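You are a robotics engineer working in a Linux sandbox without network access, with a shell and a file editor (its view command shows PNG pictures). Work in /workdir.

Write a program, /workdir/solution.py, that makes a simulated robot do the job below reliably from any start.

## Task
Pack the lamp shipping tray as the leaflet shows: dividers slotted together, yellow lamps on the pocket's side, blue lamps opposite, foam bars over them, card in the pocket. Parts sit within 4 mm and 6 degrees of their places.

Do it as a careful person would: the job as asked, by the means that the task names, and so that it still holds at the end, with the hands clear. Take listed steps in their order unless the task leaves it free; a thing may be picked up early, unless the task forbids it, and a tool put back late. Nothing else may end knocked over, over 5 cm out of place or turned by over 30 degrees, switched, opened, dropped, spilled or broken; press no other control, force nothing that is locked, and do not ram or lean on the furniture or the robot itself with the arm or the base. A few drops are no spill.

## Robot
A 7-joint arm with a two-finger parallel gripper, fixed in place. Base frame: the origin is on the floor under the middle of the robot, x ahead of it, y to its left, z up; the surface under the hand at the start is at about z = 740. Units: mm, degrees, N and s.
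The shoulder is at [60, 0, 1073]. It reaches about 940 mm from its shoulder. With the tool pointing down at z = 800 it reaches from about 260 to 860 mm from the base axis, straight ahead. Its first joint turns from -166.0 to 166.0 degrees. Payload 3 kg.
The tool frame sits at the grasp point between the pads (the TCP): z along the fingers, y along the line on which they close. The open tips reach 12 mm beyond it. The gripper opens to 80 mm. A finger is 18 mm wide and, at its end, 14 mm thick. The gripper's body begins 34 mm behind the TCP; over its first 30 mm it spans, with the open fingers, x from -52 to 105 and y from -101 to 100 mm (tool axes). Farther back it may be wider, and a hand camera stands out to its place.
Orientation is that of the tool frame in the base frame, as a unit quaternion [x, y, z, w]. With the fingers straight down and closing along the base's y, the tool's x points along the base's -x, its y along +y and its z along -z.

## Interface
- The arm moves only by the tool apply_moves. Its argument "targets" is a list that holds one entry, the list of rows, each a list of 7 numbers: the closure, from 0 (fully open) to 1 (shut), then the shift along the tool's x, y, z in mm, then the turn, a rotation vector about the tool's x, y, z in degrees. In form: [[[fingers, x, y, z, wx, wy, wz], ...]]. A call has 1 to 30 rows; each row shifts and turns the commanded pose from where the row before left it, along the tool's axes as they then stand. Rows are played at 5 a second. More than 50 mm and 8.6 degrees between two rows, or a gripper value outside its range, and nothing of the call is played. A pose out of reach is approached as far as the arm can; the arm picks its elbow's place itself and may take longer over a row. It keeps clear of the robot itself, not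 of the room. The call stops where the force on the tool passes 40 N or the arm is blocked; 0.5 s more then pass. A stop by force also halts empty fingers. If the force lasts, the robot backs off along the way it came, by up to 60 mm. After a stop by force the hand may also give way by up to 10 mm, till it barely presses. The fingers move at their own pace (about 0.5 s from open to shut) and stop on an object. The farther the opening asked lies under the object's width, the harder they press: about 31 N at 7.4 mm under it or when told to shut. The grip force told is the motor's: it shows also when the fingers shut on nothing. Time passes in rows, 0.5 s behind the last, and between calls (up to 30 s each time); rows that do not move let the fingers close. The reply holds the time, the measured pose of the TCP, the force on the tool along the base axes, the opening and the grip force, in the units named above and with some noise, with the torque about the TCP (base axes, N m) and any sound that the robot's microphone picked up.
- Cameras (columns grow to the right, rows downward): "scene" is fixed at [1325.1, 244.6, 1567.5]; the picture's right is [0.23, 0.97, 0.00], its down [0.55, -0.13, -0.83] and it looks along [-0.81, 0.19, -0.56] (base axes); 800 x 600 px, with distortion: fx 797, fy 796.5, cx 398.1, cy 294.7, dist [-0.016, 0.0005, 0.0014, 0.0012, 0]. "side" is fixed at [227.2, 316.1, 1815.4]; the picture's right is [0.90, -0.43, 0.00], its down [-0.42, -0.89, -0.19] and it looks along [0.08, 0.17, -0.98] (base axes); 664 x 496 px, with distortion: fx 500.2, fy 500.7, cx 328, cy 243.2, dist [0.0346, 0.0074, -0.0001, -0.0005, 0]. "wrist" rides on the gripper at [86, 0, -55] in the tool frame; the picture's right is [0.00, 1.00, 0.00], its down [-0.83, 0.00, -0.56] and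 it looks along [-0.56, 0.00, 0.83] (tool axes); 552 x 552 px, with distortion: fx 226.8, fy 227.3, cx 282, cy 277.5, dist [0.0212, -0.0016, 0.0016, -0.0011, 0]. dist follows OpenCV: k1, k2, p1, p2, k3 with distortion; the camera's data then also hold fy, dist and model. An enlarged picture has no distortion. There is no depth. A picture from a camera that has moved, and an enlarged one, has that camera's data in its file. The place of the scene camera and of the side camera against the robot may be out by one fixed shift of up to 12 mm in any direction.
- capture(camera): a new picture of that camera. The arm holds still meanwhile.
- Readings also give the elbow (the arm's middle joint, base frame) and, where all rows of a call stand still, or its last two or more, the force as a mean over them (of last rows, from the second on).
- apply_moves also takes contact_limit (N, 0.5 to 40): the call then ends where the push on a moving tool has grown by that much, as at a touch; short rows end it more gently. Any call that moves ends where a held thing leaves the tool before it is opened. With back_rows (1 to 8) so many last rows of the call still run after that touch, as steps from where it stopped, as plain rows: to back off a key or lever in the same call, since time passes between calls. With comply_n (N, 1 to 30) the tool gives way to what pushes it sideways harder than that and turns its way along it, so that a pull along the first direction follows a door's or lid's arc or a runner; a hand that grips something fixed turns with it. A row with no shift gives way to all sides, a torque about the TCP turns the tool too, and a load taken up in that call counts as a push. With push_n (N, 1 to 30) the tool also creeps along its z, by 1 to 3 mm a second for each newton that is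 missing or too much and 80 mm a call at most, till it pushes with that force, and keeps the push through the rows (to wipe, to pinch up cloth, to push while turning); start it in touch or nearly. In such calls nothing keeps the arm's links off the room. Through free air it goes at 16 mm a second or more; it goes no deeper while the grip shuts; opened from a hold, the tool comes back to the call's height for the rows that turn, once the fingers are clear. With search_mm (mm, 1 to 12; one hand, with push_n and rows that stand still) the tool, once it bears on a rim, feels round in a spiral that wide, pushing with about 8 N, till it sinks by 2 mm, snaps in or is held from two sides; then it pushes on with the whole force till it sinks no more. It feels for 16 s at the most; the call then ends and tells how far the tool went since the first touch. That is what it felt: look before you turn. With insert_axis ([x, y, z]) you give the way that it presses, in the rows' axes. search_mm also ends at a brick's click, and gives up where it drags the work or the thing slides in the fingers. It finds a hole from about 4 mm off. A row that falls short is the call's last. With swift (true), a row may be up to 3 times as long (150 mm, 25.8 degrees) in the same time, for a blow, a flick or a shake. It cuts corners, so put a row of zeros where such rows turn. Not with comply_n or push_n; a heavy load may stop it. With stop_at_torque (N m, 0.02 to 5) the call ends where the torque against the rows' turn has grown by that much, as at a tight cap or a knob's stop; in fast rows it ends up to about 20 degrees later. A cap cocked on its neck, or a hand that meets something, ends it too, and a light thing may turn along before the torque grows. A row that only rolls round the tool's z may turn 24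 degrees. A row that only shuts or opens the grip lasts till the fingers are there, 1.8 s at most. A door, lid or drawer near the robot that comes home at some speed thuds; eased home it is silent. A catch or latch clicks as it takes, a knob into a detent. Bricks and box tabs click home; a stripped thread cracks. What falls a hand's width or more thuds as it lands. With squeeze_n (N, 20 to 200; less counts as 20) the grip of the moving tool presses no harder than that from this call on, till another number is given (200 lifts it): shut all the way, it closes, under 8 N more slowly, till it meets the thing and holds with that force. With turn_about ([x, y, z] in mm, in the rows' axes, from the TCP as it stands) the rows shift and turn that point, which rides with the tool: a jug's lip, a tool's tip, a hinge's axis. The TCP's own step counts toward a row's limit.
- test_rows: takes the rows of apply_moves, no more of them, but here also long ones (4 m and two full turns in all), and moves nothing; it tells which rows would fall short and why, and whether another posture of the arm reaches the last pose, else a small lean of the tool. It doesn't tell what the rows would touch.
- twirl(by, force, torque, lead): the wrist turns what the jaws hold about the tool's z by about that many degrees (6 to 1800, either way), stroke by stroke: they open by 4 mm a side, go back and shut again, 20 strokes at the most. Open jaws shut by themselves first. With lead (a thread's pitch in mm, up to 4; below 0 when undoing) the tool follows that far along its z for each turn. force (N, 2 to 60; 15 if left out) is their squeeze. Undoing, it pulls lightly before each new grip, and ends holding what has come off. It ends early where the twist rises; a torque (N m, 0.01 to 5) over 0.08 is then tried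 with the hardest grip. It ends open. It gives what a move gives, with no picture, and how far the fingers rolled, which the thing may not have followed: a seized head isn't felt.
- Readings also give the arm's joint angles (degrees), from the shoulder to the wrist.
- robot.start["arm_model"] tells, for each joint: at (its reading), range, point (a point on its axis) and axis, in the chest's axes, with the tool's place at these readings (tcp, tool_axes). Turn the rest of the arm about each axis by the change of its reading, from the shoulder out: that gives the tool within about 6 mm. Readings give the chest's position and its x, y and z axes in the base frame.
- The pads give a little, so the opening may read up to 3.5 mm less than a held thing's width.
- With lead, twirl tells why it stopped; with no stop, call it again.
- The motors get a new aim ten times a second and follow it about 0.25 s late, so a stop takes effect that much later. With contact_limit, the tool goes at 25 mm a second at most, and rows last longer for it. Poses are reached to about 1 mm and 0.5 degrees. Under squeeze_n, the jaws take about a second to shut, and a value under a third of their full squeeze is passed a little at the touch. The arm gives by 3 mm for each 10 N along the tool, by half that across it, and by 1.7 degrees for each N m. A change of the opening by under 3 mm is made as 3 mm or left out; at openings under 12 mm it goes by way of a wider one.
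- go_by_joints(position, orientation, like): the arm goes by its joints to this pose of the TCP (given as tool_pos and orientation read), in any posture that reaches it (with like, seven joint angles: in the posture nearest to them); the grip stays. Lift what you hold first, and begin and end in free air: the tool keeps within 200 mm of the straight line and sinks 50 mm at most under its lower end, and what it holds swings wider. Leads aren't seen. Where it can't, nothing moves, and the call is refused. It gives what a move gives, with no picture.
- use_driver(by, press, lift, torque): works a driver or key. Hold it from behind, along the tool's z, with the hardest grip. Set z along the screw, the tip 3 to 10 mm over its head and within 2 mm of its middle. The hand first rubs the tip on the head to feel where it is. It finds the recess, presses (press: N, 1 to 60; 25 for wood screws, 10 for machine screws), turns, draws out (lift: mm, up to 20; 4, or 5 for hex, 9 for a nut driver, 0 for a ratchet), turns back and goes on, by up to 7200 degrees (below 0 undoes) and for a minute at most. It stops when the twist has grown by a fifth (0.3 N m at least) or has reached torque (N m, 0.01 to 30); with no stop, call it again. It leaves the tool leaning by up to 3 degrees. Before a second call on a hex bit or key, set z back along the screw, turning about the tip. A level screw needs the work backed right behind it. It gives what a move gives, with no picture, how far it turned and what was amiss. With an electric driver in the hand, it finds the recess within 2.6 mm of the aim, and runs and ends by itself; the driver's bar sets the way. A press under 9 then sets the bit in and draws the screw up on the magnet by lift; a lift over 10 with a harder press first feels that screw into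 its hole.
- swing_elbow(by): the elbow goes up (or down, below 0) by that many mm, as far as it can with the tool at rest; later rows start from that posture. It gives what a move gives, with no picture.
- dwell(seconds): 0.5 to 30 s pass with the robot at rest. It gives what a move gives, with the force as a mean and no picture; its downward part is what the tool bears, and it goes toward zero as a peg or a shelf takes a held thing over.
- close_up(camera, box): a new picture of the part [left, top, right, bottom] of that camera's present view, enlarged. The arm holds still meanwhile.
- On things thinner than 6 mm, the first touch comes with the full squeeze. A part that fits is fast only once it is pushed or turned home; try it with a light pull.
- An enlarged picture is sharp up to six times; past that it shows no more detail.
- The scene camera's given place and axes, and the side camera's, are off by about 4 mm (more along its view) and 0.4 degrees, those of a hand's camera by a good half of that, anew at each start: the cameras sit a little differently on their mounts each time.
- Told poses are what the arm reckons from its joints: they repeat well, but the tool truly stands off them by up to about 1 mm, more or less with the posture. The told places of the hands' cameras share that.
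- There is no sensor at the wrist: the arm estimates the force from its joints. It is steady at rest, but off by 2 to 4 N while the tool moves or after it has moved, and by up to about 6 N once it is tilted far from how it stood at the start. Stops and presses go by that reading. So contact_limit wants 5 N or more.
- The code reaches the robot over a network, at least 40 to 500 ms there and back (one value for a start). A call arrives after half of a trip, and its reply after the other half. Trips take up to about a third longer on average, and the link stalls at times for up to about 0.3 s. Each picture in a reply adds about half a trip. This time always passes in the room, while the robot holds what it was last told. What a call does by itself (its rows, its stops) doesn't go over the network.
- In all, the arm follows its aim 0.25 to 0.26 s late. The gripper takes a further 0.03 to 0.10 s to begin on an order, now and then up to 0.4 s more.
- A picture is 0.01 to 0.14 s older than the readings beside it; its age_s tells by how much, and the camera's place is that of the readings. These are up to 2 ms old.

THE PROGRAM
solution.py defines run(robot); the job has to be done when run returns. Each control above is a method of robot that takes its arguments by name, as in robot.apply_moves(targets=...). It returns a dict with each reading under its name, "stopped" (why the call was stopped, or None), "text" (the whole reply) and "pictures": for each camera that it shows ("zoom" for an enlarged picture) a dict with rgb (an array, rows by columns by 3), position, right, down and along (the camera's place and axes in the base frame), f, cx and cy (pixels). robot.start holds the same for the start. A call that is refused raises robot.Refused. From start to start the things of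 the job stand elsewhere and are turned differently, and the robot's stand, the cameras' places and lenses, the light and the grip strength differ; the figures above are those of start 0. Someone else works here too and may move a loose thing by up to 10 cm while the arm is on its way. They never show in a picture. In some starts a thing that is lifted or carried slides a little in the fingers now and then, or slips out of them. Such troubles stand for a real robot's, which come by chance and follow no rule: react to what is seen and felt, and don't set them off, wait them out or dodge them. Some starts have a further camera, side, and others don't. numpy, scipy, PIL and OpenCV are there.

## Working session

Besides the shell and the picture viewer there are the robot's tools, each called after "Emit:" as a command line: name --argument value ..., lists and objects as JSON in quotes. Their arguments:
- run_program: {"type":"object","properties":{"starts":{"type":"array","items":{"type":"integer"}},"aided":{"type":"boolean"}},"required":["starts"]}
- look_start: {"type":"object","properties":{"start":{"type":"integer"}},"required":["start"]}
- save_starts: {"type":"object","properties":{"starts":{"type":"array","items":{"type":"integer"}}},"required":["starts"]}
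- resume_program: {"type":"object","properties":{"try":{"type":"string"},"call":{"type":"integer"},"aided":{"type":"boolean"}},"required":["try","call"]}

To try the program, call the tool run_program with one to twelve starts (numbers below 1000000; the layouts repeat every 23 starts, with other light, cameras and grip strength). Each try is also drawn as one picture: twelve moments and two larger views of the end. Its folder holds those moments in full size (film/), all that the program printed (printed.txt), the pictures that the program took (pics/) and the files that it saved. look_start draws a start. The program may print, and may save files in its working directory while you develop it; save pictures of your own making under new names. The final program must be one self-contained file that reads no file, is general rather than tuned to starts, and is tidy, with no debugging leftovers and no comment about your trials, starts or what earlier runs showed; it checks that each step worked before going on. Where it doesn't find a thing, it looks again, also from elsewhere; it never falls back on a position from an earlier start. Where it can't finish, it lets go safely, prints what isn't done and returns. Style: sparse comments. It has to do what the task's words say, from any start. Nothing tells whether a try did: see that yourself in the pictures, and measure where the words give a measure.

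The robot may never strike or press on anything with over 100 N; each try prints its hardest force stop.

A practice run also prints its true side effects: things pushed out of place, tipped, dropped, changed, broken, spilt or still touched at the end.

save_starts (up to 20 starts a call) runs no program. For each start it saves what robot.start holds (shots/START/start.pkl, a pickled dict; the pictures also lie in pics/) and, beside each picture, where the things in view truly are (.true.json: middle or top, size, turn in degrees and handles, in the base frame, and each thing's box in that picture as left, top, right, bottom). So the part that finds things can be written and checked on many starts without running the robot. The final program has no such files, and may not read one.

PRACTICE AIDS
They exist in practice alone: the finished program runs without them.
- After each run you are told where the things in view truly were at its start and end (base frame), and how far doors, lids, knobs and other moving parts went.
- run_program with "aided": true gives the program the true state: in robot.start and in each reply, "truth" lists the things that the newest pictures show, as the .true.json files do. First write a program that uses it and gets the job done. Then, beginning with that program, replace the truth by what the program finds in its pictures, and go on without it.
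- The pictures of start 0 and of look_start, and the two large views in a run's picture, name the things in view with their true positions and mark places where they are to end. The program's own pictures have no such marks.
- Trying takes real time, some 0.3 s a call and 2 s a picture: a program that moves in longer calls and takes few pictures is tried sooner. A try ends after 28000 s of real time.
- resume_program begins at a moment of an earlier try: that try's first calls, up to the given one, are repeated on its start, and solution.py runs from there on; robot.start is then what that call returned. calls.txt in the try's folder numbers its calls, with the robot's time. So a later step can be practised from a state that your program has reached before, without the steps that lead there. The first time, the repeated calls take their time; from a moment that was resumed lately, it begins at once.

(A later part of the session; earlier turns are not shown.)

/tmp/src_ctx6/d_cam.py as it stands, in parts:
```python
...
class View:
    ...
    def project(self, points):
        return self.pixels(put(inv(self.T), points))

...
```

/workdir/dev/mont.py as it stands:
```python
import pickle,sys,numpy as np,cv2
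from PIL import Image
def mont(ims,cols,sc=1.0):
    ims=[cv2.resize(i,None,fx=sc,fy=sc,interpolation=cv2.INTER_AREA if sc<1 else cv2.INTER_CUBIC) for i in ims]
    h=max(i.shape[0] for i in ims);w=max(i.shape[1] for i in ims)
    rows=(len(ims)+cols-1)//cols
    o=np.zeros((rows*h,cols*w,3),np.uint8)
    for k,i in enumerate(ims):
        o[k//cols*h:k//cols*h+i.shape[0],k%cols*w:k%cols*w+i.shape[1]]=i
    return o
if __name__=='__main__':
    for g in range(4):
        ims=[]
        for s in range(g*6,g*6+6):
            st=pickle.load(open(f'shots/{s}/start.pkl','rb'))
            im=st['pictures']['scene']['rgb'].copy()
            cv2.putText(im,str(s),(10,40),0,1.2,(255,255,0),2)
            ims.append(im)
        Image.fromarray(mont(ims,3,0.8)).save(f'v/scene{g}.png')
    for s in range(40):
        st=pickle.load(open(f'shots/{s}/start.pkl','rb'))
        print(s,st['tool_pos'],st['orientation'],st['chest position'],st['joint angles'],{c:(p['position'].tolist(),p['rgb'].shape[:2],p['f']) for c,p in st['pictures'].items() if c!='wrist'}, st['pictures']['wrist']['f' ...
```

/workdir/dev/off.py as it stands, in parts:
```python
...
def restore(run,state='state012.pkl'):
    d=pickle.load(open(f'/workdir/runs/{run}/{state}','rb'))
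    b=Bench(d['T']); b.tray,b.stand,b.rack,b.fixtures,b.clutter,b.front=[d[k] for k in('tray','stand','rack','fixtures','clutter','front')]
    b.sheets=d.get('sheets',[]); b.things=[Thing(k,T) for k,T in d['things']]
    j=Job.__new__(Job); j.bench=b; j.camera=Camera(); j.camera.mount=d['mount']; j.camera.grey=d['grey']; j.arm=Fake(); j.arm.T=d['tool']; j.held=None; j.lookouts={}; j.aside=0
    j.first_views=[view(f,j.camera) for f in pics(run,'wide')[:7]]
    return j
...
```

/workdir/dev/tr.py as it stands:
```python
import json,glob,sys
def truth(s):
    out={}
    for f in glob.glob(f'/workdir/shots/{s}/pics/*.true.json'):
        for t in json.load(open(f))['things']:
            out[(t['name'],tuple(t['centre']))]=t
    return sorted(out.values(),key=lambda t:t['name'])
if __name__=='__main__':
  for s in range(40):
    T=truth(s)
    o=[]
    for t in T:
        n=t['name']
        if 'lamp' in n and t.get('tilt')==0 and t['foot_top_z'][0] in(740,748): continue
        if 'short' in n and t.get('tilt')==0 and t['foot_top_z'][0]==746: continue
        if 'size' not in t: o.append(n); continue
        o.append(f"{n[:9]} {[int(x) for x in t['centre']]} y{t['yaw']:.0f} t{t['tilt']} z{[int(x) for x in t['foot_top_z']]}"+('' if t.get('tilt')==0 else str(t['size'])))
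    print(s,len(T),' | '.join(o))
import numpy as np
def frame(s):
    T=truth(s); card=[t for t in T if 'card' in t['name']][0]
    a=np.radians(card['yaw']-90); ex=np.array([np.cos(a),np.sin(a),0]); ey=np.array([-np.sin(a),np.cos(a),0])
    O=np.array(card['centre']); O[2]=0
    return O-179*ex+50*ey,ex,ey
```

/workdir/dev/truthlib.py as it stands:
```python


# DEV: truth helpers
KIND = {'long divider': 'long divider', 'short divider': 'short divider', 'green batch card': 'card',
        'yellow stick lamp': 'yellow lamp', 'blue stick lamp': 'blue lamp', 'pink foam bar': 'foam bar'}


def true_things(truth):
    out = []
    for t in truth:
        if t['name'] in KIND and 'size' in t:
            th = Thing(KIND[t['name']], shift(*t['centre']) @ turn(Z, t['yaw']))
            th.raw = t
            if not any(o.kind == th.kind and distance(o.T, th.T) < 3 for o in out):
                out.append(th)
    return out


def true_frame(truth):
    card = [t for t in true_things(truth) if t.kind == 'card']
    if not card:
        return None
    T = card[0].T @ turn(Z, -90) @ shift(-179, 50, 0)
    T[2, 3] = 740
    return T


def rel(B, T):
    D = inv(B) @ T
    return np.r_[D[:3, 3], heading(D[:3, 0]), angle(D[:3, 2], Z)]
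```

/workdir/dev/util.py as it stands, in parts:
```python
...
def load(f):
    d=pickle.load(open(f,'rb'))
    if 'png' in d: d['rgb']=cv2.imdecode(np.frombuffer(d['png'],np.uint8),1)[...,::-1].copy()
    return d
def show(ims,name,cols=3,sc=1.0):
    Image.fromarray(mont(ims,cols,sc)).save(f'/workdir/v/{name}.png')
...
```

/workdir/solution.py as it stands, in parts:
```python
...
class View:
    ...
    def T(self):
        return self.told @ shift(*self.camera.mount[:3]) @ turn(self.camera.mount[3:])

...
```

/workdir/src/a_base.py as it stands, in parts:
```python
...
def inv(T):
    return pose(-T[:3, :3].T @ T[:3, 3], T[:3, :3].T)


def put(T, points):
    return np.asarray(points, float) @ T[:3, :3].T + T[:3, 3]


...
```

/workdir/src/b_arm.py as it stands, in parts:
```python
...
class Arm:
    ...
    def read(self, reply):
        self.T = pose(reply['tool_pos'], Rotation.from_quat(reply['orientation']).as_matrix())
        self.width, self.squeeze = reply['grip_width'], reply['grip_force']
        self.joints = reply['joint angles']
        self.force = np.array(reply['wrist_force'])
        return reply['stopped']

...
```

```bash
cd /workdir; grep -vE "^       |stock" runs/031_start93/printed.txt | cut -c1-200 | sed -n 8,45p; ls runs/031_start93 | head -60; grep -n "stop" runs/031_start93/calls.txt | head
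```

```text
long divider STAGE cost 157 G [108.5   7.5  -0. ] [  -0. -127. -127.] from [360. -44.   2.  92.  90.] to [ 360. -258.    2.  -45.   90.] [call 40 p12 t54 real 117 cpu 52 381MB]
   look e0.85 c0.55 shift [-0.1  0.  -0.2] err[-0.1  0.3  0. ] tilt 90/90
   look e0.81 c0.56 shift [ 0.1  0.  -0.2] err[-0.3  0.4  0. ] tilt 90/90
   stop@50: stopped in row 1: the force on the tool passed its limit at 40 N (the  [-1.5 -1.3  2.7]
   gripped 55.0 0.0 off [-0.9  0.2 -2.8]  [ 29.  58. -15.  79.  18.  45. -39.]
Looking again: the fingers missed the long divider
[call 52 p14 t101 real 127 cpu 53 381MB]
  missing {} front -274.5 [call 87 p21 t137 real 169 cpu 84 488MB]
long divider STAGE cost 183 G [-99.6   7.5  -0. ] [  -0. -127. -127.] from [360. -43.   2.  93.  90.] to [ 360. -258.    2.  -25.   90.] [call 87 p21 t137 real 172 cpu 86 488MB]
   look e0.56 c0.69 shift [ 0.3  0.  -0. ] err[0.3 0.2 0. ] tilt 90/90
   stop@90: stopped in row 2: the force on the tool passed its limit at 40 N (the  [-0.6 -0.6  0.1]
   look e0.71 c0.58 shift [-0.3  1.1 -0.5] err[-0.2 -0.1  1.1] tilt 90/90
Looking again: something is in the way at the long divider
[call 96 p23 t178 real 180 cpu 87 488MB]
  missing {} front -274.5 [call 132 p30 t215 real 227 cpu 120 547MB]
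long divider STAGE cost 215 G [108.5   7.5  -0. ] [  -0. -127. -127.] from [360. -43.   2.  93.  90.] to [ 360. -258.    2.  -45.   90.] [call 132 p30 t215 real 229 cpu 122 547MB]
   look e0.85 c0.54 shift [ 0.   0.  -0.3] err[-0.1 -0.2  0. ] tilt 90/90
   look e0.80 c0.56 shift [ 0.1  0.  -0.2] err[-0.3 -0.   0. ] tilt 90/90
   gripped 48.8 41.7 off [ 0.   0.  -2.8]  [ 31.  58. -17.  79.  20.  46. -40.]
   in hand err[1.  0.3 0.4] tilt 90/90
   rests e0.77 c0.67 [-0.8  0.  -0.3 -0.   0. ] err[-0.4 -0.2  0. ] tilt 90/90 true err[-0. -1.  0.] tilt 90/90
long divider packs cost 96 G [-40.   0.  22.] [ -0. -36.   0.] from [ 360. -258.    2.  135.   90.] to [  0.   0.  59. 180.   0.] [call 155 p33 t282 real 246 cpu 123 547MB]
   look e0.48 c0.31 shift [-0.   0.8  0.1] err[-0.5 -0.2  0.8] tilt 90/90
   look e0.51 c0.33 shift [ 0.   0.1 -0. ] err[-0.4 -0.2  0.9] tilt 90/90
   gripped 3.4 41.5 off [-0.8  0.2 -0.5]  [ 100.  -63. -143.  136.   91.   58. -102.]
   in hand err[-0.8 -0.1  0.2] tilt 0/0
   down (0, 0) aim -3 touched height 0.1 [ 1.3 -0.1  1.3] 3.4
   seated e0.63 c0.38 [ 0.7 -0.7  0.   0.1  0. ]
   rests e0.63 c0.38 [ 0.7 -0.7  0.   0.1  0. ] err[-1.6  0.8  0. ] tilt 0/0 true err[-0.9  0.   0. ] tilt 0/0
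short divider packs cost 45 G [19.  0. 22.] [-0.  0.  0.] from [278. -50.  31. -90.   0.] to [ 54.   0.  59. -90.   0.] [call 172 p36 t316 real 259 cpu 125 547MB]
   look e0.58 c0.38 shift [0.2 0.1 0. ] err[-0.7  0.2  0. ] tilt 0/0
   look e0.67 c0.37 shift [0.2 0.  0. ] err[-0.8  0.3  0. ] tilt 0/0
   gripped 3.1 42.0 off [ 0.   0.8 -0.4]  [ 38.  32. -18. 122.  19.  29. -39.]
   in hand err[ 0.  -0.4  0.1] tilt 0/0
   down (0, 0) aim -3 touched height -0.2 [-0.3 -1.3  2.3] 3.1
   seated e0.56 c0.38 [-1.2 -0.4  0.   0.3  0. ]
   rests e0.56 c0.38 [-1.2 -0.4  0.   0.3  0. ] err[-0.4  0.5  0. ] tilt 0/0 true err[ 0.1 -0.6  0. ] tilt 0/0
short divider packs cost 42 G [19.  0. 22.] [-0.  0.  0.] from [245. -50.  31. -90.   0.] to [  0.   0.  59. -90.   0.] [call 194 p39 t348 real 270 cpu 126 547MB]
calls.txt
film
film.png
p000_wide.pkl
p001_wide.pkl
p002_wide.pkl
p003_wide.pkl
p004_wide.pkl
p005_wide.pkl
p006_wide.pkl
p007_cal.pkl
p008_cal.pkl
p009_cal.pkl
p010_cal.pkl
p011_cal.pkl
p012_pre_long_divider.pkl
p013_low_long_divider.pkl
p014_wide.pkl
p015_wide.pkl
p016_wide.pkl
p017_wide.pkl
p018_wide.pkl
p019_wide.pkl
p020_wide.pkl
p021_pre_long_divider.pkl
p022_low_long_divider.pkl
p023_wide.pkl
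p024_wide.pkl
p025_wide.pkl
p026_wide.pkl
p027_wide.pkl
p028_wide.pkl
p029_wide.pkl
p030_pre_long_divider.pkl
p031_low_long_divider.pkl
p032_post_long_divider.pkl
p033_pre_long_divider.pkl
p034_low_long_divider.pkl
p035_post_long_divider.pkl
p036_pre_short_divider.pkl
p037_low_short_divider.pkl
p038_post_short_divider.pkl
p039_pre_short_divider.pkl
p040_low_short_divider.pkl
p041_post_short_divider.pkl
p042_pre_short_divider.pkl
p043_low_short_divider.pkl
p044_post_short_divider.pkl
p045_pre_blue_lamp.pkl
p046_low_blue_lamp.pkl
p047_hand_blue_lamp.pkl
p048_post_blue_lamp.pkl
p049_pre_blue_lamp.pkl
p050_low_blue_lamp.pkl
p051_hand_blue_lamp.pkl
p052_post_blue_lamp.pkl
p053_pre_blue_lamp.pkl
p054_low_blue_lamp.pkl
p055_hand_blue_lamp.pkl
p056_post_blue_lamp.pkl
```

```bash
cd /workdir; cat dev/off.py; cat dev/util.py; cat src/f_find.py
```

```text
# offline job on a recorded run
from lib import *
import resource
class Fake: pass
def restore(run,state='state012.pkl'):
    d=pickle.load(open(f'/workdir/runs/{run}/{state}','rb'))
    b=Bench(d['T']); b.tray,b.stand,b.rack,b.fixtures,b.clutter,b.front=[d[k] for k in('tray','stand','rack','fixtures','clutter','front')]
    b.sheets=d.get('sheets',[]); b.things=[Thing(k,T) for k,T in d['things']]
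    j=Job.__new__(Job); j.bench=b; j.camera=Camera(); j.camera.mount=d['mount']; j.camera.grey=d['grey']; j.arm=Fake(); j.arm.T=d['tool']; j.held=None; j.lookouts={}; j.aside=0
    j.first_views=[view(f,j.camera) for f in pics(run,'wide')[:7]]
    return j
def report(j):
    for t in j.bench.things: dbg('  stock',t.kind,rel(j.bench.T,t.T).round())
def mem(): return resource.getrusage(0).ru_maxrss//1000
import lib; lib.report=report
def case(run,n):
    """job and the seven wide views that end before picture n, with the state of that moment"""
    j=restore(run,'state%03d.pkl'%n)
    vs=[view(pics(run,'%03d_wide'%k)[0],j.camera) for k in range(n-7,n)]
    tr=true_things(sum([v.d['truth'] for v in vs],[]))
    return j,vs,tr
import pickle,numpy as np,cv2,sys
from PIL import Image
sys.path.insert(0,'/workdir/dev')
from mont import mont
def load(f):
    d=pickle.load(open(f,'rb'))
    if 'png' in d: d['rgb']=cv2.imdecode(np.frombuffer(d['png'],np.uint8),1)[...,::-1].copy()
    return d
def show(ims,name,cols=3,sc=1.0):
    Image.fromarray(mont(ims,cols,sc)).save(f'/workdir/v/{name}.png')
from scipy.spatial.transform import Rotation as Rot
class Cam0:
    def __init__(s,d,fix=np.zeros(6)):
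        s.rgb=d['rgb']; R=np.array([d['right'],d['down'],d['along']],float)
        u,_,vt=np.linalg.svd(R); R=u@vt
        s.p=np.array(d['position'],float)+R.T@fix[:3]
        s.R=Rot.from_rotvec(fix[3:],degrees=True).as_matrix().T@R
        s.f=d['f']; s.fy=d.get('fy',d['f']); s.cx=d['cx']; s.cy=d['cy']; s.dist=np.array(d.get('dist',[0]*5),float)
    def project(s,P):
        q=(np.asarray(P,float)-s.p)@s.R.T
        x,y=q[...,0]/q[...,2],q[...,1]/q[...,2]
        k1,k2,p1,p2,k3=s.dist; r=x*x+y*y; g=1+r*(k1+r*(k2+r*k3))
        return np.stack([s.cx+s.f*(x*g+2*p1*x*y+p2*(r+2*x*x)), s.cy+s.fy*(y*g+p1*(r+2*y*y)+2*p2*x*y)],-1)
    def plane(s,O,ex,ey,xr,yr,res):
        xs=np.arange(xr[0],xr[1],res); ys=np.arange(yr[1],yr[0],-res)
        P=np.array(O,float)+xs[None,:,None]*np.array(ex,float)+ys[:,None,None]*np.array(ey,float)
        uv=s.project(P).astype(np.float32)
        return cv2.remap(s.rgb,uv[...,0],uv[...,1],cv2.INTER_CUBIC)
def grid(im,xr,yr,res,step=10):
    im=im.copy()
    for x in np.arange(np.ceil(xr[0]/step)*step,xr[1],step):
        u=int(round((x-xr[0])/res)); cv2.line(im,(u,0),(u,8),(0,255,255),1); cv2.putText(im,f'{x:.0f}',(u-10,20),0,.35,(0,255,255),1)
        for y in np.arange(np.ceil(yr[0]/step)*step,yr[1],step):
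            v=int(round((yr[1]-y)/res)); cv2.circle(im,(u,v),1,(0,255,255),-1)
    for y in np.arange(np.ceil(yr[0]/step)*step,yr[1],step):
        v=int(round((yr[1]-y)/res)); cv2.putText(im,f'{y:.0f}',(2,v+4),0,.35,(0,255,255),1)
    return im


# ---------------------------------------------------------------- finding things

def grid_poses(frame, points, turns):
    """Every one of the turns at every one of the points, both given in the frame."""
    poses = np.tile(turns, (len(points), 1, 1))
    poses[:, :3, 3] += np.repeat(points, len(turns), axis=0)
    return frame @ poses


def yaws(step, full=180):
    return np.array([turn(Z, a) for a in np.arange(0, full, step)])


def coloured(views, colour, frame, points, share=.55):
    """The points that have the colour in most of the views that show them."""
    seen, hits = 0, 0
    for view in views:
        v, u, inside = view.locate(view.project(put(frame, points)))
        seen, hits = seen + inside, hits + inside * view.colours[v, u, COLOURS.index(colour)]
    return points[(hits > share * seen) & (seen >= min(2, len(views)))]


def ranking(score, poses):
    scores = [score(poses[k:k + 1000]) for k in range(0, len(poses), 1000)]
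    return np.argsort(-np.concatenate([[], *scores]))


def best_guesses(kind, views, poses, count, apart=12., slack=2.5):
    """The poses that look most like the thing, no two of them much alike."""
    shape = SHAPES[kind]

    def score(part):
        outline = edge_score([shape.sketch] * len(views), views, part, slack)
        return outline + .6 * colour_score(shape, views, part)

    poses = poses[ranking(score, poses)]
    kept = []
    while len(poses) and len(kept) < count:
        kept.append(poses[0])
        x, _, z = np.einsum('nij,ij->jn', poses[:, :3, :3], poses[0][:3, :3])
        alike = z > .95 if kind in LAMPS else np.minimum(abs(x), abs(z)) > .95
        poses = poses[~alike | (np.linalg.norm(poses[:, :3, 3] - poses[0][:3, 3], axis=1) > apart)]
    return kept


def on_bench(s, degrees):
    return (s, s, 0, 0, 0, degrees)


def find_fixture(kind, views, frame, points, turns, step, count=4):
    fits = [fit(kind, views, T, on_bench(step, 3), slacks=(6, 3, 1.5))
            for T in best_guesses(kind, views, grid_poses(frame, points, turns), count, 3 * step, .6 * step)]
    return max(fits, key=lambda f: f.score, default=None)


def find_tray(view, top):
    """The tray in one far picture, with its -y side towards the robot."""
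    points = lattice(np.arange(-600, 1000, 10), np.arange(-950, 950, 10), [top])
    points = points[abs(np.linalg.norm(points[:, :2] - SHOULDER[:2], axis=1) - 600) < 280]
    view.camera.learn_grey([view], points)
    wood = coloured([view], 'wood', np.eye(4), points + RIM * Z)
    points = points[cKDTree(wood[:, :2]).query(points[:, :2])[0] < 80] if len(wood) else points[:0]
    found = find_fixture('tray', [view], np.eye(4), points, yaws(9), 10, 8)
    if found and found.T[:3, 1] @ (found.T[:3, 3] - SHOULDER) < 0:
        found.T = found.T @ turn(Z, 180)
    return found


BENCH_AREA = ((-660, 600), (-290, 280))


def area_points(step, heights=(0,)):
    return lattice(*[np.arange(*limits, step) for limits in BENCH_AREA], heights)


def frames_along(x, rolls):
    """Turns whose x lies along the direction, rolled about it by each angle from z up."""
    y = unit(np.cross(Z, x) + 1e-6 * Y)
    return np.array([pose(R=np.transpose([x, y, np.cross(x, y)])) @ turn(X, a) for a in rolls])


def resting_guesses(kind, views, bench):
    """Poses in which the part stands or lies level where its colour is seen."""
    colour, (length, thick, height) = SHAPES[kind].colour, SIZE[kind]

    def spread(z, step, turns, at=0, share=.45):
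        return grid_poses(bench.T, coloured(views, colour, bench.T, area_points(step, [z + at]), share) - at * Z, turns)

    if kind in LAMPS:
        holes = grid_poses(bench.rack, np.insert(RACK_HOLES, 2, 8 + height / 2, axis=1), np.eye(4)[None])
        cells = [place for row in LAMPS for place in bench.places(row)]
        return np.concatenate([holes, cells, spread(height / 2, 5, np.eye(4)[None], -18, .2)])
    if kind == 'foam bar':
        on_lamps = [place @ shift(x) for place in bench.places(kind) for x in GROOVES]
        return np.concatenate([on_lamps, spread(height / 2, 6, yaws(4), 6)])
    slots = grid_poses(bench.stand, lattice(STAND_SLOTS, span(-15, 15, 5), [6 + height / 2]), turn(Z, 90)[None])
    slots = np.concatenate([slots, bench.places(kind)])
    if colour == 'grey':
        return slots
    flat = yaws(3, 360) @ turn(X, 90) @ shift(z=-16 * (kind == 'card'))
    return np.concatenate([slots, spread(height / 2, 5, yaws(3)), spread(thick + 1, 6, flat)])


def tumbled_lamps(kind, views, frame):
    seeds = coloured(views, SHAPES[kind].colour, frame, area_points(7, np.arange(10, 130, 9)), .4)
    axes = [turn(Z, a) @ turn(Y, tilt) @ shift(z=8) for tilt in (1, 22, 45, 68, 90, 112, 135, 160)
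            for a in np.arange(0, 360, 22 / np.sin(np.radians(tilt)))]
    return grid_poses(frame, seeds, np.array(axes))


def straight_edges(views, frame):
    """Straight edges above the bench that several views agree on, as pairs of end points."""
    found = []
    for (a, A), (b, B) in itertools.permutations([(view, view.segments()) for view in views], 2):
        normals, along = unit(np.cross(B[:, 0], B[:, 1])), B[:, 1] - B[:, 0]
        slope = np.einsum('iek,jk->ije', A, normals)
        ends = a.eye + A[:, None] * ((normals @ (b.eye - a.eye))[:, None] / (slope + 1e-9))[..., None]
        place = np.einsum('ijek,jk->ije', unit(ends - b.eye) - B[:, :1], along / np.sum(along ** 2, axis=1)[:, None])
        shared = np.minimum(place.max(axis=2), 1) - np.maximum(place.min(axis=2), 0)
        found.append(ends[(shared > .6 * np.ptp(place, axis=2)) & (abs(slope).min(axis=2) > .06)])
    ends = np.concatenate(found)
    q, length = put(inv(frame), ends), np.linalg.norm(ends[:, 1] - ends[:, 0], axis=1)
    low, high = np.transpose([*BENCH_AREA, (-4, 150)])
    ends = ends[((q > low) & (q < high)).all(axis=(1, 2)) & (length > 32) & (length < 235)]
    poses = np.tile(np.eye(4), (len(ends), 1, 1))
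    poses[:, :3, 3], poses[:, :3, 0] = ends[:, 0], (ends[:, 1] - ends[:, 0]) / 50
    ruler = np.array(line((0, 0, 0), (50, 0, 0), step=5))
    kept = np.zeros((0, 2, 3))
    for pair in ends[ranking(lambda part: edge_score([ruler] * len(views), views, part, 1.), poses)[:3000]]:
        if len(kept) < 300 and all(abs(kept - p).max(axis=(1, 2)).min(initial=99) > 6 for p in (pair, pair[::-1])):
            kept = np.concatenate([kept, [pair]])
    return kept


def tumbled_boards(kind, edges):
    """Poses in which one of the part's long edges lies on one of these."""
    length, thick, height = SIZE[kind]
    poses = [np.zeros((0, 4, 4))]
    for a, b in edges:
        for long, wide, rest in ((length, height, np.eye(4)), (height, length, turn(Y, 90)))[:1 + (kind == 'card')]:
            spare = long - np.linalg.norm(b - a)
            if -8 < spare < .7 * long:
                middles = (a + b) / 2 + span(-spare / 2, spare / 2, 8)[:, None] * unit(b - a)
                offset = shift(0, thick / 2 if kind == 'foam bar' else 0, -wide / 2) @ rest
                poses.append(grid_poses(np.eye(4), middles, frames_along(unit(b - a), range(0, 360, 10)) @ offset))
    return np.concatenate(poses)


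def levelled(kind, T, bench):
    """The pose near T in which the part rests level on whatever is under it, or None."""
    if kind in LAMPS:
        T = shift(*T[:3, 3]) @ turn(Z, heading(T[:3, 2])) @ turn(Y, angle(T[:3, 2], Z))
    k = np.argmax(abs(T[2, :3]))
    up = T[:3, k] * np.sign(T[2, k])
    holders = [(bench.tray, np.add(TRAY_OUTER, 6), PLACES[kind][0][2] - SIZE[kind][2] / 2),
               (bench.rack, RACK_HALF, 8 if k == 2 and kind in LAMPS else 34), (bench.stand, STAND_HALF, 6)]
    floor = next((z for F, half, z in holders if all(abs(put(inv(F), T[:3, 3])[:2]) < half)), 0)
    sink = T[2, 3] - SIZE[kind][k] / 2 - bench.top - floor
    if angle(up, Z) > 6 or abs(sink) > (9 if kind in LAMPS else 6.5):
        return None
    return raised(swung(T, up, Z), -sink)


def best_views(kind, views, T, count=4):
    """The views that show a part near T from closest by and least hidden."""
    def worth(view):
        shown = view.locate(view.project(put(T, corners(SIZE[kind]))))[2].mean()
        if kind in LAMPS:
            shown *= np.clip(colour_score(SHAPES[kind], [view], T[None])[0], .05, .5)
        return -shown / np.linalg.norm(view.eye - T[:3, 3])
    return sorted(views, key=worth)[:count]


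def refine(kind, views, T, bench, doubt=3.):
    """Fits a part near T: as resting level, unless some other pose is clearly better."""
    def level_fit(T):
        T = levelled(kind, T, bench)
        return None if T is None else fit(kind, views, T, on_bench(doubt, 2 * (kind not in LAMPS or T[2, 2] < .5)))

    best = level_fit(T)
    if not best or best.edges < .42 or (kind in PLATES and best.T[2, 2] < .5):
        free = fit(kind, views, best.T if best else T, (doubt, doubt, doubt) + (7 if kind in LAMPS else 4,) * 3)
        best = best or level_fit(free.T)
        free.score -= .1 if kind in LAMPS or abs(free.T[2, 1]) < .8 else .04
        if not best or free.score > best.score:
            best = free
    if kind not in LAMPS and best.T[2, 2] < .95:
        flipped = judge(kind, views, best.T @ turn(X, 180))
        if (flipped.T[2, 2] > 0 if kind == 'foam bar' else flipped.edges + .5 * flipped.colour > best.edges + .5 * best.colour):
            best.T = flipped.T
    return best


def claimed(kind, T, bench, but=None):
    """Whether a known part of the same shape takes up this pose."""
    half = np.add(SIZE[kind], 4) / 2
    return any((abs(put(inv(T) @ t.T, .6 * SKINS[kind])) < half).all(axis=1).mean() > .25
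               for t in bench.things if t is not but and SIZE[t.kind] == SIZE[kind])


def candidates(kind, views, bench, guesses):
    """The guesses that hold up in a fit, best first, each with the views that it was fitted in."""
    fits, solids = [], cKDTree(np.vstack(bench.solids()))

    def borne(T):
        points = put(T, SKINS[kind])
        height, level = points[:, 2].min() - bench.top, abs(T[2, :3]).max() > .97
        return height > -7 and ((height < 12 and level) or solids.query(points)[0].min() < 15)

    for T in guesses:
        near = best_views(kind, views, T)
        f = refine(kind, near, T, bench)
        dbg('      ', kind, rel(bench.T, f.T).round(), 'e%.2f c%.2f' % (f.edges, f.colour))  #D
        if f.edges > .3 and f.colour > .2 and borne(f.T):
            fits.append((f, near))
    return sorted(fits, key=lambda pair: -pair[0].score)


def find_front(views, frame):
    """The y of the bench's front edge."""
    edge = np.array(line((-400, 0, 0), (400, 0, 0), step=10))
    ys = np.arange(-420, -180, .5)
    return ys[np.argmax(edge_score([edge] * len(views), views, np.array([frame @ shift(y=y) for y in ys]), .5))]


def map_clutter(views, bench):
    """Points that unknown things may take up: those through which no view sees the bare bench."""
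    heights = np.arange(0, 121, 8)
    points = area_points(6, heights)
    bare, other, solids = 0, 0, bench.solids() + bench.sheets
    for view in views:
        light = blur(view.logs(.07)[..., 1], 1.)
        plain = ((view.colours[..., COLOURS.index('grey')] > .5) & (light > -.6) & (light < .3)
                 & (blur(np.linalg.norm(view.thin_edges, axis=2), 1.5) < .06))
        known = grown(np.any([view.outline(solid) for solid in solids], axis=0), 7)
        v, u, seen = view.locate(view.project(put(bench.T, points)))
        bare, other = bare + (seen & (plain & ~known)[v, u]), other + (seen & ~(plain | known)[v, u])
    taken = ((bare == 0) & (other > 1) & (points[:, 1] > bench.front + 6))
    taken = np.cumprod(taken.reshape(len(np.arange(*BENCH_AREA[0], 6)), -1, len(heights)), axis=2) > 0
    taken[..., 1:] = binary_opening(taken[..., 1:], np.ones((3, 3, 1)))
    points = put(bench.T, points[taken.ravel()] * [1, 1, .6] + 4 * Z)
    return points[cKDTree(np.vstack(solids)[:, :2]).query(points[:, :2])[0] > 9]
```

```bash
cd /workdir/dev; cat lib.py | head -40; cat > t1.py <<'E'
from off import *
import util
r='/workdir/runs/031_start93/'
ims=[util.load(r+f)['rgb'] for f in ('p021_pre_long_divider.pkl','p022_low_long_divider.pkl','p013_low_long_divider.pkl','p019_wide.pkl','p026_wide.pkl','p028_wide.pkl')]
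ims=[cv2.resize(i,(552,int(552*i.shape[0]/i.shape[1]))) for i in ims]
util.show(ims,'a',3)
for f in ('p021_pre_long_divider.pkl','p022_low_long_divider.pkl'):
    d=util.load(r+f); print(d['tool_pos'],d['orientation'],d['grip'])
    for t in d['truth']: print('  ',t['name'],t.get('centre'),t.get('size'))
E
python3 t1.py
```

```text
import sys,glob,pickle,time,os
sys.path.insert(0,'/workdir/dev')
for f in sorted(glob.glob('/workdir/src/*.py'))+['/workdir/dev/truthlib.py']:
    exec(compile(open(f).read(),f,'exec'))
from util import load,show
from tr import truth,frame
np.set_printoptions(suppress=True,linewidth=200,precision=2)
def toolof(d): return pose(d['tool_pos'],Rotation.from_quat(d['orientation']).as_matrix())
def view(f,cam):
    d=load(f); v=View(d,cam,toolof(d),d['grip']) if d['rgb'].shape[1]==552 else View(d,cam); v.d=d; v.name=f; return v
def pics(run,pat): return sorted(glob.glob(f'/workdir/runs/{run}/p*{pat}*.pkl'))
def trueT(s):
    O,ex,ey=frame(s); return pose([O[0],O[1],740],np.array([ex,ey,Z]).T)
def rough_cam(run):
    cam=Camera(); s=int(run.split('start')[1]); B=trueT(s)
    if os.path.exists(f'/workdir/runs/{run}/cal.npy'): cam.mount[:]=np.load(f'/workdir/runs/{run}/cal.npy')[4:10]
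    cam.learn_grey([view(f,cam) for f in pics(run,'wide')[:6]],put(B,lattice(span(-400,400,10),span(-260,140,10),[0]))); return cam
def calT(run): c=np.load(f'/workdir/runs/{run}/cal.npy'); return shift(c[0],c[1],c[2]-70)@turn(Z,c[3])
PAL=np.array([(150,90,30),(255,230,0),(255,90,170),(0,80,255),(0,200,0),(155,155,155),(90,110,110),(0,0,0)],float)
def paint(v): return (np.clip(v.colours@PAL,0,255)*np.where(v.open,1,.3)[...,None]).astype(np.uint8)
def edgeim(v,s=1):
    e=v.edges(s); m=np.clip(np.linalg.norm(e,axis=2),0,1); h=(np.arctan2(e[...,1],e[...,0])%(2*np.pi))/(2*np.pi)*179
    return cv2.cvtColor(np.stack([h,np.full_like(h,200),m*255],-1).astype(np.uint8),cv2.COLOR_HSV2RGB)
def overlay(v,items,sc=1.):
    im=cv2.resize(np.clip(255*(v.rgb/255.)**.7,0,255).astype(np.uint8),None,fx=sc,fy=sc,interpolation=cv2.INTER_CUBIC)
    for kind,T in items:
        L=SHAPES[kind].lines_seen(put(inv(T),v.eye))
        if not len(L): continue
        a=v.project(put(T,L[:,:3]-.8*L[:,3:6])); b=v.project(put(T,L[:,:3]+.8*L[:,3:6]))
        for p,q in zip(a,b): cv2.line(im,tuple((((p+.5)*sc-.5)*16).astype(int)),tuple((((q+.5)*sc-.5)*16).astype(int)),(255,0,0) if 'lamp' not in kind else (255,0,255),1,cv2.LINE_AA,4)
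    return im
def tthings(v): return true_things(v.d['truth'])
def rel(B,T):
    D=inv(B)@T; return np.r_[D[:3,3],heading(D[:3,0]),angle(D[:3,2],Z)]
def dbg(*a):
    if os.environ.get('DBG'): print(*a)
[608.8, 66.7, 815.7] [-0.405, 0.914, 0.001, 0.0] 64.2
   long divider [676.0, 140.0, 742.0] [227.0, 4.0, 50.0]
   short divider [567.0, 239.0, 771.0] [143.0, 4.0, 50.0]
   short divider [590.0, 216.0, 771.0] [143.0, 4.0, 50.0]
   short divider [614.0, 192.0, 771.0] [143.0, 4.0, 50.0]
   green batch card [544.0, 262.0, 783.0] [60.0, 2.0, 75.0]
   yellow stick lamp [55.0, 514.0, 797.0] [32.0, 32.0, 114.0]
   yellow stick lamp [254.0, 701.0, 797.0] [32.0, 32.0, 114.0]
   yellow stick lamp [426.0, 641.0, 797.0] [32.0, 32.0, 114.0]
   yellow stick lamp [137.0, 603.0, 797.0] [32.0, 32.0, 114.0]
   pink foam bar [304.0, 278.0, 749.0] [212.0, 47.0, 18.0]
   blue stick lamp [479.0, 730.0, 797.0] [32.0, 32.0, 114.0]
   blue stick lamp [179.0, 380.0, 797.0] [32.0, 32.0, 114.0]
   blue stick lamp [250.0, 600.0, 805.0] [32.0, 32.0, 114.0]
   blue stick lamp [205.0, 668.0, 797.0] [32.0, 32.0, 114.0]
   pink foam bar [360.0, 332.0, 749.0] [212.0, 47.0, 18.0]
   remote [610.0, 6.0, 748.0] [36.0, 70.0, 16.0]
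[609.2, 65.0, 768.3] [-0.405, 0.914, 0.0, 0.001] 64.2
   long divider [676.0, 140.0, 742.0] [227.0, 4.0, 50.0]
   short divider [567.0, 239.0, 771.0] [143.0, 4.0, 50.0]
   short divider [590.0, 216.0, 771.0] [143.0, 4.0, 50.0]
   short divider [614.0, 192.0, 771.0] [143.0, 4.0, 50.0]
   green batch card [544.0, 262.0, 783.0] [60.0, 2.0, 75.0]
   yellow stick lamp [55.0, 514.0, 797.0] [32.0, 32.0, 114.0]
   yellow stick lamp [254.0, 701.0, 797.0] [32.0, 32.0, 114.0]
   yellow stick lamp [426.0, 641.0, 797.0] [32.0, 32.0, 114.0]
   yellow stick lamp [137.0, 603.0, 797.0] [32.0, 32.0, 114.0]
   pink foam bar [304.0, 278.0, 749.0] [212.0, 47.0, 18.0]
   blue stick lamp [479.0, 730.0, 797.0] [32.0, 32.0, 114.0]
   blue stick lamp [179.0, 380.0, 797.0] [32.0, 32.0, 114.0]
   blue stick lamp [250.0, 600.0, 805.0] [32.0, 32.0, 114.0]
   blue stick lamp [205.0, 668.0, 797.0] [32.0, 32.0, 114.0]
   pink foam bar [360.0, 332.0, 749.0] [212.0, 47.0, 18.0]
   remote [610.0, 5.0, 748.0] [36.0, 70.0, 16.0]
```

View /workdir/v/a.png

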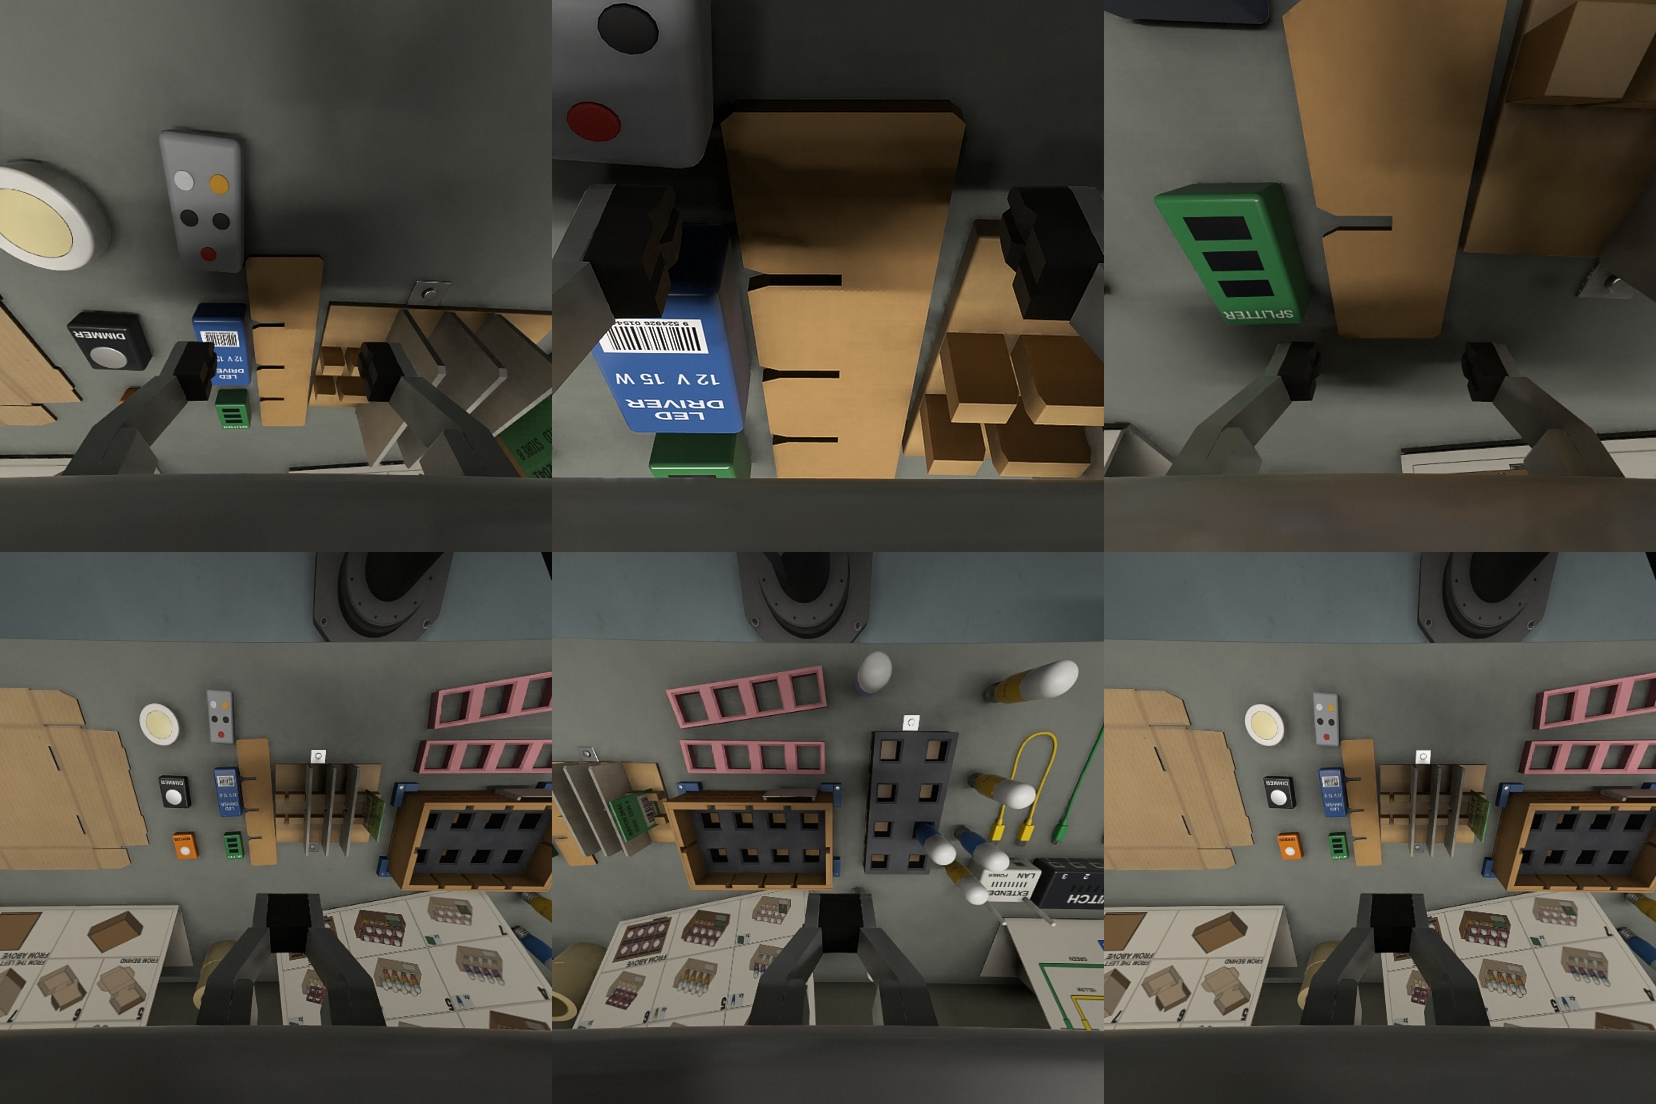

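```bash
cd /workdir/dev; cat ../src/d_cam.py; cat > t1.py <<'E'
from off import *
import util
ims=[]
for run,st in (('031_start93','state021.pkl'),('031_start82','state012.pkl'),('031_start72','state012.pkl')):
    j=restore(run,st); b=j.bench
    q=put(inv(b.T),b.clutter)
    v=j.first_views[5]
    xs=np.arange(250,600,.7); ys=np.arange(150,-300,-.7)
    P=np.stack(np.broadcast_arrays(xs[None],ys[:,None],12.),-1)
    uv=v.project(put(b.T,P.reshape(-1,3))).reshape(*P.shape[:2],2).astype(np.float32)
    im=cv2.remap(v.rgb.astype(np.uint8),uv[...,0],uv[...,1],cv2.INTER_CUBIC)
    im=np.clip(255*(im/255.)**.7,0,255).astype(np.uint8)
    for p in q[np.argsort(q[:,2])]:
        c=(255,255,0) if p[2]<6 else (255,0,0) if p[2]<15 else (255,0,255)
        cv2.circle(im,(int((p[0]-250)/.7),int((150-p[1])/.7)),1,c,-1)
    ims.append(im)
util.show(ims,'a',3)
E
python3 t1.py
```

```text
# ---------------------------------------------------------------- pictures

# Hue, its tolerance, and the least and most strength of colour, all against the bench's grey.
HUES = {'wood': (-51, 14, .2, 1.), 'yellow': (-79, 13, .4, 9), 'pink': (12, 30, .16, 9),
        'blue': (138, 24, .3, 9), 'green': (-141, 30, .2, 9)}
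COLOURS = (*HUES, 'white', 'grey', 'dark')


def ramp(x, zero, one):
    return np.clip((x - zero) / (one - zero), 0, 1)


def blur(image, sigma):
    return cv2.GaussianBlur(image, (0, 0), sigma)


def grown(mask, size):
    return cv2.dilate(mask.astype(np.uint8), np.ones((size, size))) > 0


class Camera:
    """What is learnt of a camera: the correction to its told pose and the bench's colour in it."""

    def __init__(self):
        self.mount, self.grey = np.zeros(6), np.full(3, 100.)

    def learn_grey(self, views, points):
        pixels = np.vstack([view.rgb[v[seen], u[seen]] for view in views
                            for v, u, seen in [view.locate(view.project(points))]])
        if len(pixels) > 50:
            pixels = pixels[np.argsort(pixels[:, 1])]
            self.grey = np.median(pixels[len(pixels) // 2:int(.85 * len(pixels))], axis=0) + 1.


class View:
    def __init__(self, picture, camera, tool=None, width=80.):
        self.rgb, self.camera = picture['rgb'], camera
        u, _, vt = np.linalg.svd(np.transpose([picture[k] for k in ('right', 'down', 'along')]))
        self.told = pose(picture['position'], u @ vt)
        self.f = np.array([picture['f'], picture.get('fy', picture['f'])])
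        self.centre = np.array([picture['cx'], picture['cy']])
        self.dist = [float(k) for k in picture.get('dist', ())]
        self.size = np.array(self.rgb.shape[1::-1])
        self.open = np.ones(self.rgb.shape[:2], np.uint8)
        if tool is not None:
            for box in hand_boxes(width)[5:] + [[-1.], [1.]]:
                self.open[self.outline(put(tool, lattice(*box.T)))] = 0
            body = lattice([23], span(-100, 100, 20), (-60, -33))
            self.open[self.outline(put(tool, body))] = 0

    @property
    def T(self):
        return self.told @ shift(*self.camera.mount[:3]) @ turn(self.camera.mount[3:])

    @property
    def eye(self):
        return self.T[:3, 3]

    def pixels(self, q):
        """Pixels of points given in the camera's frame."""
        depth = np.maximum(q[..., 2], 1e-3)
        x, y = np.clip(q[..., 0] / depth, -2.5, 2.5), np.clip(q[..., 1] / depth, -2.5, 2.5)
        if self.dist:
            k1, k2, p1, p2, _ = self.dist
            r = x * x + y * y
            g = 1 + r * (k1 + r * k2)
            x, y = (x * g + 2 * p1 * x * y + p2 * (r + 2 * x * x),
                    y * g + 2 * p2 * x * y + p1 * (r + 2 * y * y))
        return np.stack([x, y], axis=-1) * self.f.astype(q.dtype) + self.centre.astype(q.dtype)

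    def project(self, points):
        return self.pixels(put(inv(self.T), points))

    def locate(self, uv):
        """Rows and columns of the pixels, and which of them show the room."""
        u, v = np.moveaxis(np.clip(uv + .5, 0, self.size - 1).astype(np.int32), -1, 0)
        inside = (u > 2) & (v > 2) & (u < self.size[0] - 3) & (v < self.size[1] - 3)
        return v, u, inside & (self.open[v, u] > 0)

    def outline(self, points):
        mask = np.zeros_like(self.open)
        cv2.fillConvexPoly(mask, cv2.convexHull(np.round(self.project(points)).astype(np.int32)), 1)
        return mask > 0

    def logs(self, floor):
        return np.log((self.rgb / self.camera.grey + floor).astype(np.float32) / (1 + floor))

    def colours(self):
        red, light, blue = np.moveaxis(blur(self.logs(.07), .9), -1, 0)
        hue, strength = np.degrees(np.arctan2(blue - light, red - light)), np.hypot(red - light, blue - light)
        maps = [ramp(abs(wrap(hue - h)), 1.3 * spread, .7 * spread) * ramp(strength, .7 * least, 1.2 * least)
                * ramp(strength, 1.2 * most, .9 * most) for h, spread, least, most in HUES.values()]
        plain = ramp(strength, .24, .14)
        maps += [plain * ramp(light, 0, .3), plain * ramp(light, -1.9, -1.3),
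                 ramp(strength, .45, .3) * ramp(light, -.35, -.65)]
        return np.stack(maps, axis=-1, dtype=np.float16)

    def edges(self, sigma):
        """Twice the direction of the edges near each pixel, as a vector of length 1 on a clear one."""
        return self.blurred_edges(1.3 ** round(np.log(max(sigma, .9)) / np.log(1.3)))

    def blurred_edges(self, sigma):
        return blur(self.thin_edges, sigma) * np.float32(2.5 * sigma)

    def thin_edges(self):
        smooth = blur(self.logs(.14), float(np.clip(self.f[0] / 400, .7, 1.6)))
        mean = smooth.mean(axis=2, keepdims=True)
        smooth = np.concatenate([mean, .9 * (smooth - mean)], axis=2)
        gx, gy = (cv2.Sobel(smooth, -1, *order, scale=1 / 8) for order in ((1, 0), (0, 1)))
        double = np.stack([(gx * gx - gy * gy).sum(axis=2), 2 * (gx * gy).sum(axis=2)], axis=-1)
        strength = np.sqrt(np.linalg.norm(double, axis=2))
        across = np.arctan2(double[..., 1], double[..., 0]) / 2
        v, u = np.indices(strength.shape, np.float32)
        sides = [cv2.remap(strength, u + s * np.cos(across), v + s * np.sin(across), cv2.INTER_LINEAR)
                 for s in (-1, 1)]
        bend = np.maximum(2 * strength - sides[0] - sides[1], 1e-6)
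        crest = np.maximum(0, 1 - abs(sides[1] - sides[0]) / (2 * bend))
        floor = max(.004, 1.5 * np.median(strength))
        weight = crest * ramp(strength, floor, 3.5 * floor) * cv2.erode(self.open, np.ones((3, 3)))
        return (unit(double) * weight[..., None]).astype(np.float32)

    def segments(self):
        """The rays to both ends of each long straight edge."""
        logs = self.logs(.14)
        layers = (logs.mean(axis=2), logs[..., 0] - logs[..., 2], logs[..., 0] - logs[..., 1])
        found = [cv2.createLineSegmentDetector(quant=1.5).detect(np.clip(140 + 110 * layer, 0, 255).astype(np.uint8))[0]
                 for layer in layers]
        uv = np.concatenate([np.reshape([] if ends is None else ends, (-1, 2, 2)) for ends in found])
        v, u, _ = self.locate(np.linspace(uv[:, 0], uv[:, 1], 9))
        support = np.linalg.norm(self.edges(1)[v, u], axis=2).mean(axis=0)
        uv = uv[(np.linalg.norm(uv[:, 1] - uv[:, 0], axis=1) > 16) & (support > .25)]
        rays = np.concatenate([(uv - self.centre) / self.f, np.ones((len(uv), 2, 1))], axis=2)
        for _ in range(3):
            rays[..., :2] += (uv - self.pixels(rays)) / self.f
        return unit(rays) @ self.T[:3, :3].T

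    def without(self, known):
        """A copy that lacks the colours of known things, given as pairs of colour and points."""
        rest = copy.copy(self)
        rest.colours = self.colours.copy()
        for colour, points in known:
            rest.colours[grown(self.outline(points), 3), COLOURS.index(colour)] = 0
        return rest

    def since(self, earlier):
        """A copy with only those colours and edges that an earlier picture from the same place lacks."""
        now, old = (blur(view.logs(.14), 1.) for view in (self, earlier))
        around = np.ones((3, 3))
        change = np.maximum(now - cv2.dilate(old, around), cv2.erode(old, around) - now).max(axis=2)
        changed = binary_opening(change > .05, around)
        news = copy.copy(self)
        news.colours = self.colours * grown(changed, 3)[..., None]
        news.thin_edges = self.thin_edges * grown(changed, 9)[..., None]
        return news


class HandCamera(Camera):
    def __init__(self, arm):
        super().__init__()
        self.arm = arm
        self.full = View(arm.robot.start['pictures']['wrist'], self)
        self.on_tool = inv(arm.T) @ self.full.told

    def tool_pose(self, eye, azimuth, lean):
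        """The tool's pose that puts the camera at eye."""
        T = fingers_down(azimuth, lean)
        return moved(T, eye - (T @ self.on_tool)[:3, 3])

    def take(self, points=None):
        """A picture, enlarged to the points if any are given."""
        side = size = self.full.size[0]
        if points is not None:
            uv = np.clip(self.full.pixels(put(inv(self.arm.T @ self.on_tool), points)), 0, side)
            size = int(np.clip(np.ptp(uv, axis=0).max() + 16, side / 3, side))
        if size > .85 * side:
            picture = self.arm.robot.capture(camera='wrist')['pictures']['wrist']
        else:
            left, top = np.clip((uv.min(axis=0) + uv.max(axis=0) - size) / 2, 0, side - size).astype(int)
            box = [int(left), int(top), int(left) + size, int(top) + size]
            picture = self.arm.robot.close_up(camera='wrist', box=box)['pictures']['zoom']
        return View(picture, self, self.arm.T, self.arm.width)
```

View /workdir/v/a.png

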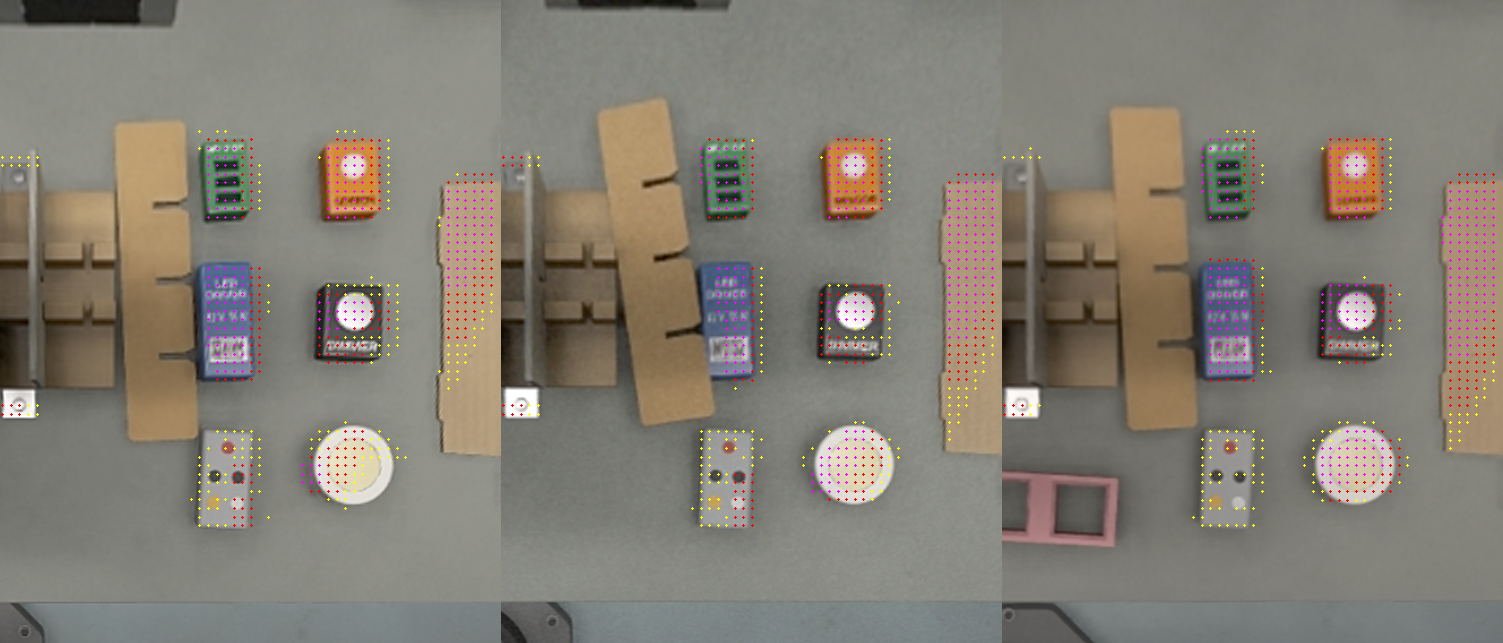

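```bash
cd /workdir; cp solution.py bak/solution_dev_ctx8.py; cat src/a_base.py src/b_arm.py > solution.py; cat >> solution.py <<'E'

def run(robot):
    arm = Arm(robot)
    print(arm.T[:3,3], arm.force, arm.width)
    r = robot.dwell(seconds=1); print(r['text'][:600])
    for w in (58, 54, 50, 42, 42):
        arm.closure = 1 - w/80
        r = robot.apply_moves(targets=[[[arm.closure,0,0,0,0,0,0]]*2]); arm.read(r)
        print(w, r['stopped'], arm.T[:3,3], arm.force, r['moment'], arm.width, arm.squeeze)
    r = robot.capture(camera='wrist')
    print(' '*2500)
E
```

```text
(no output)
```

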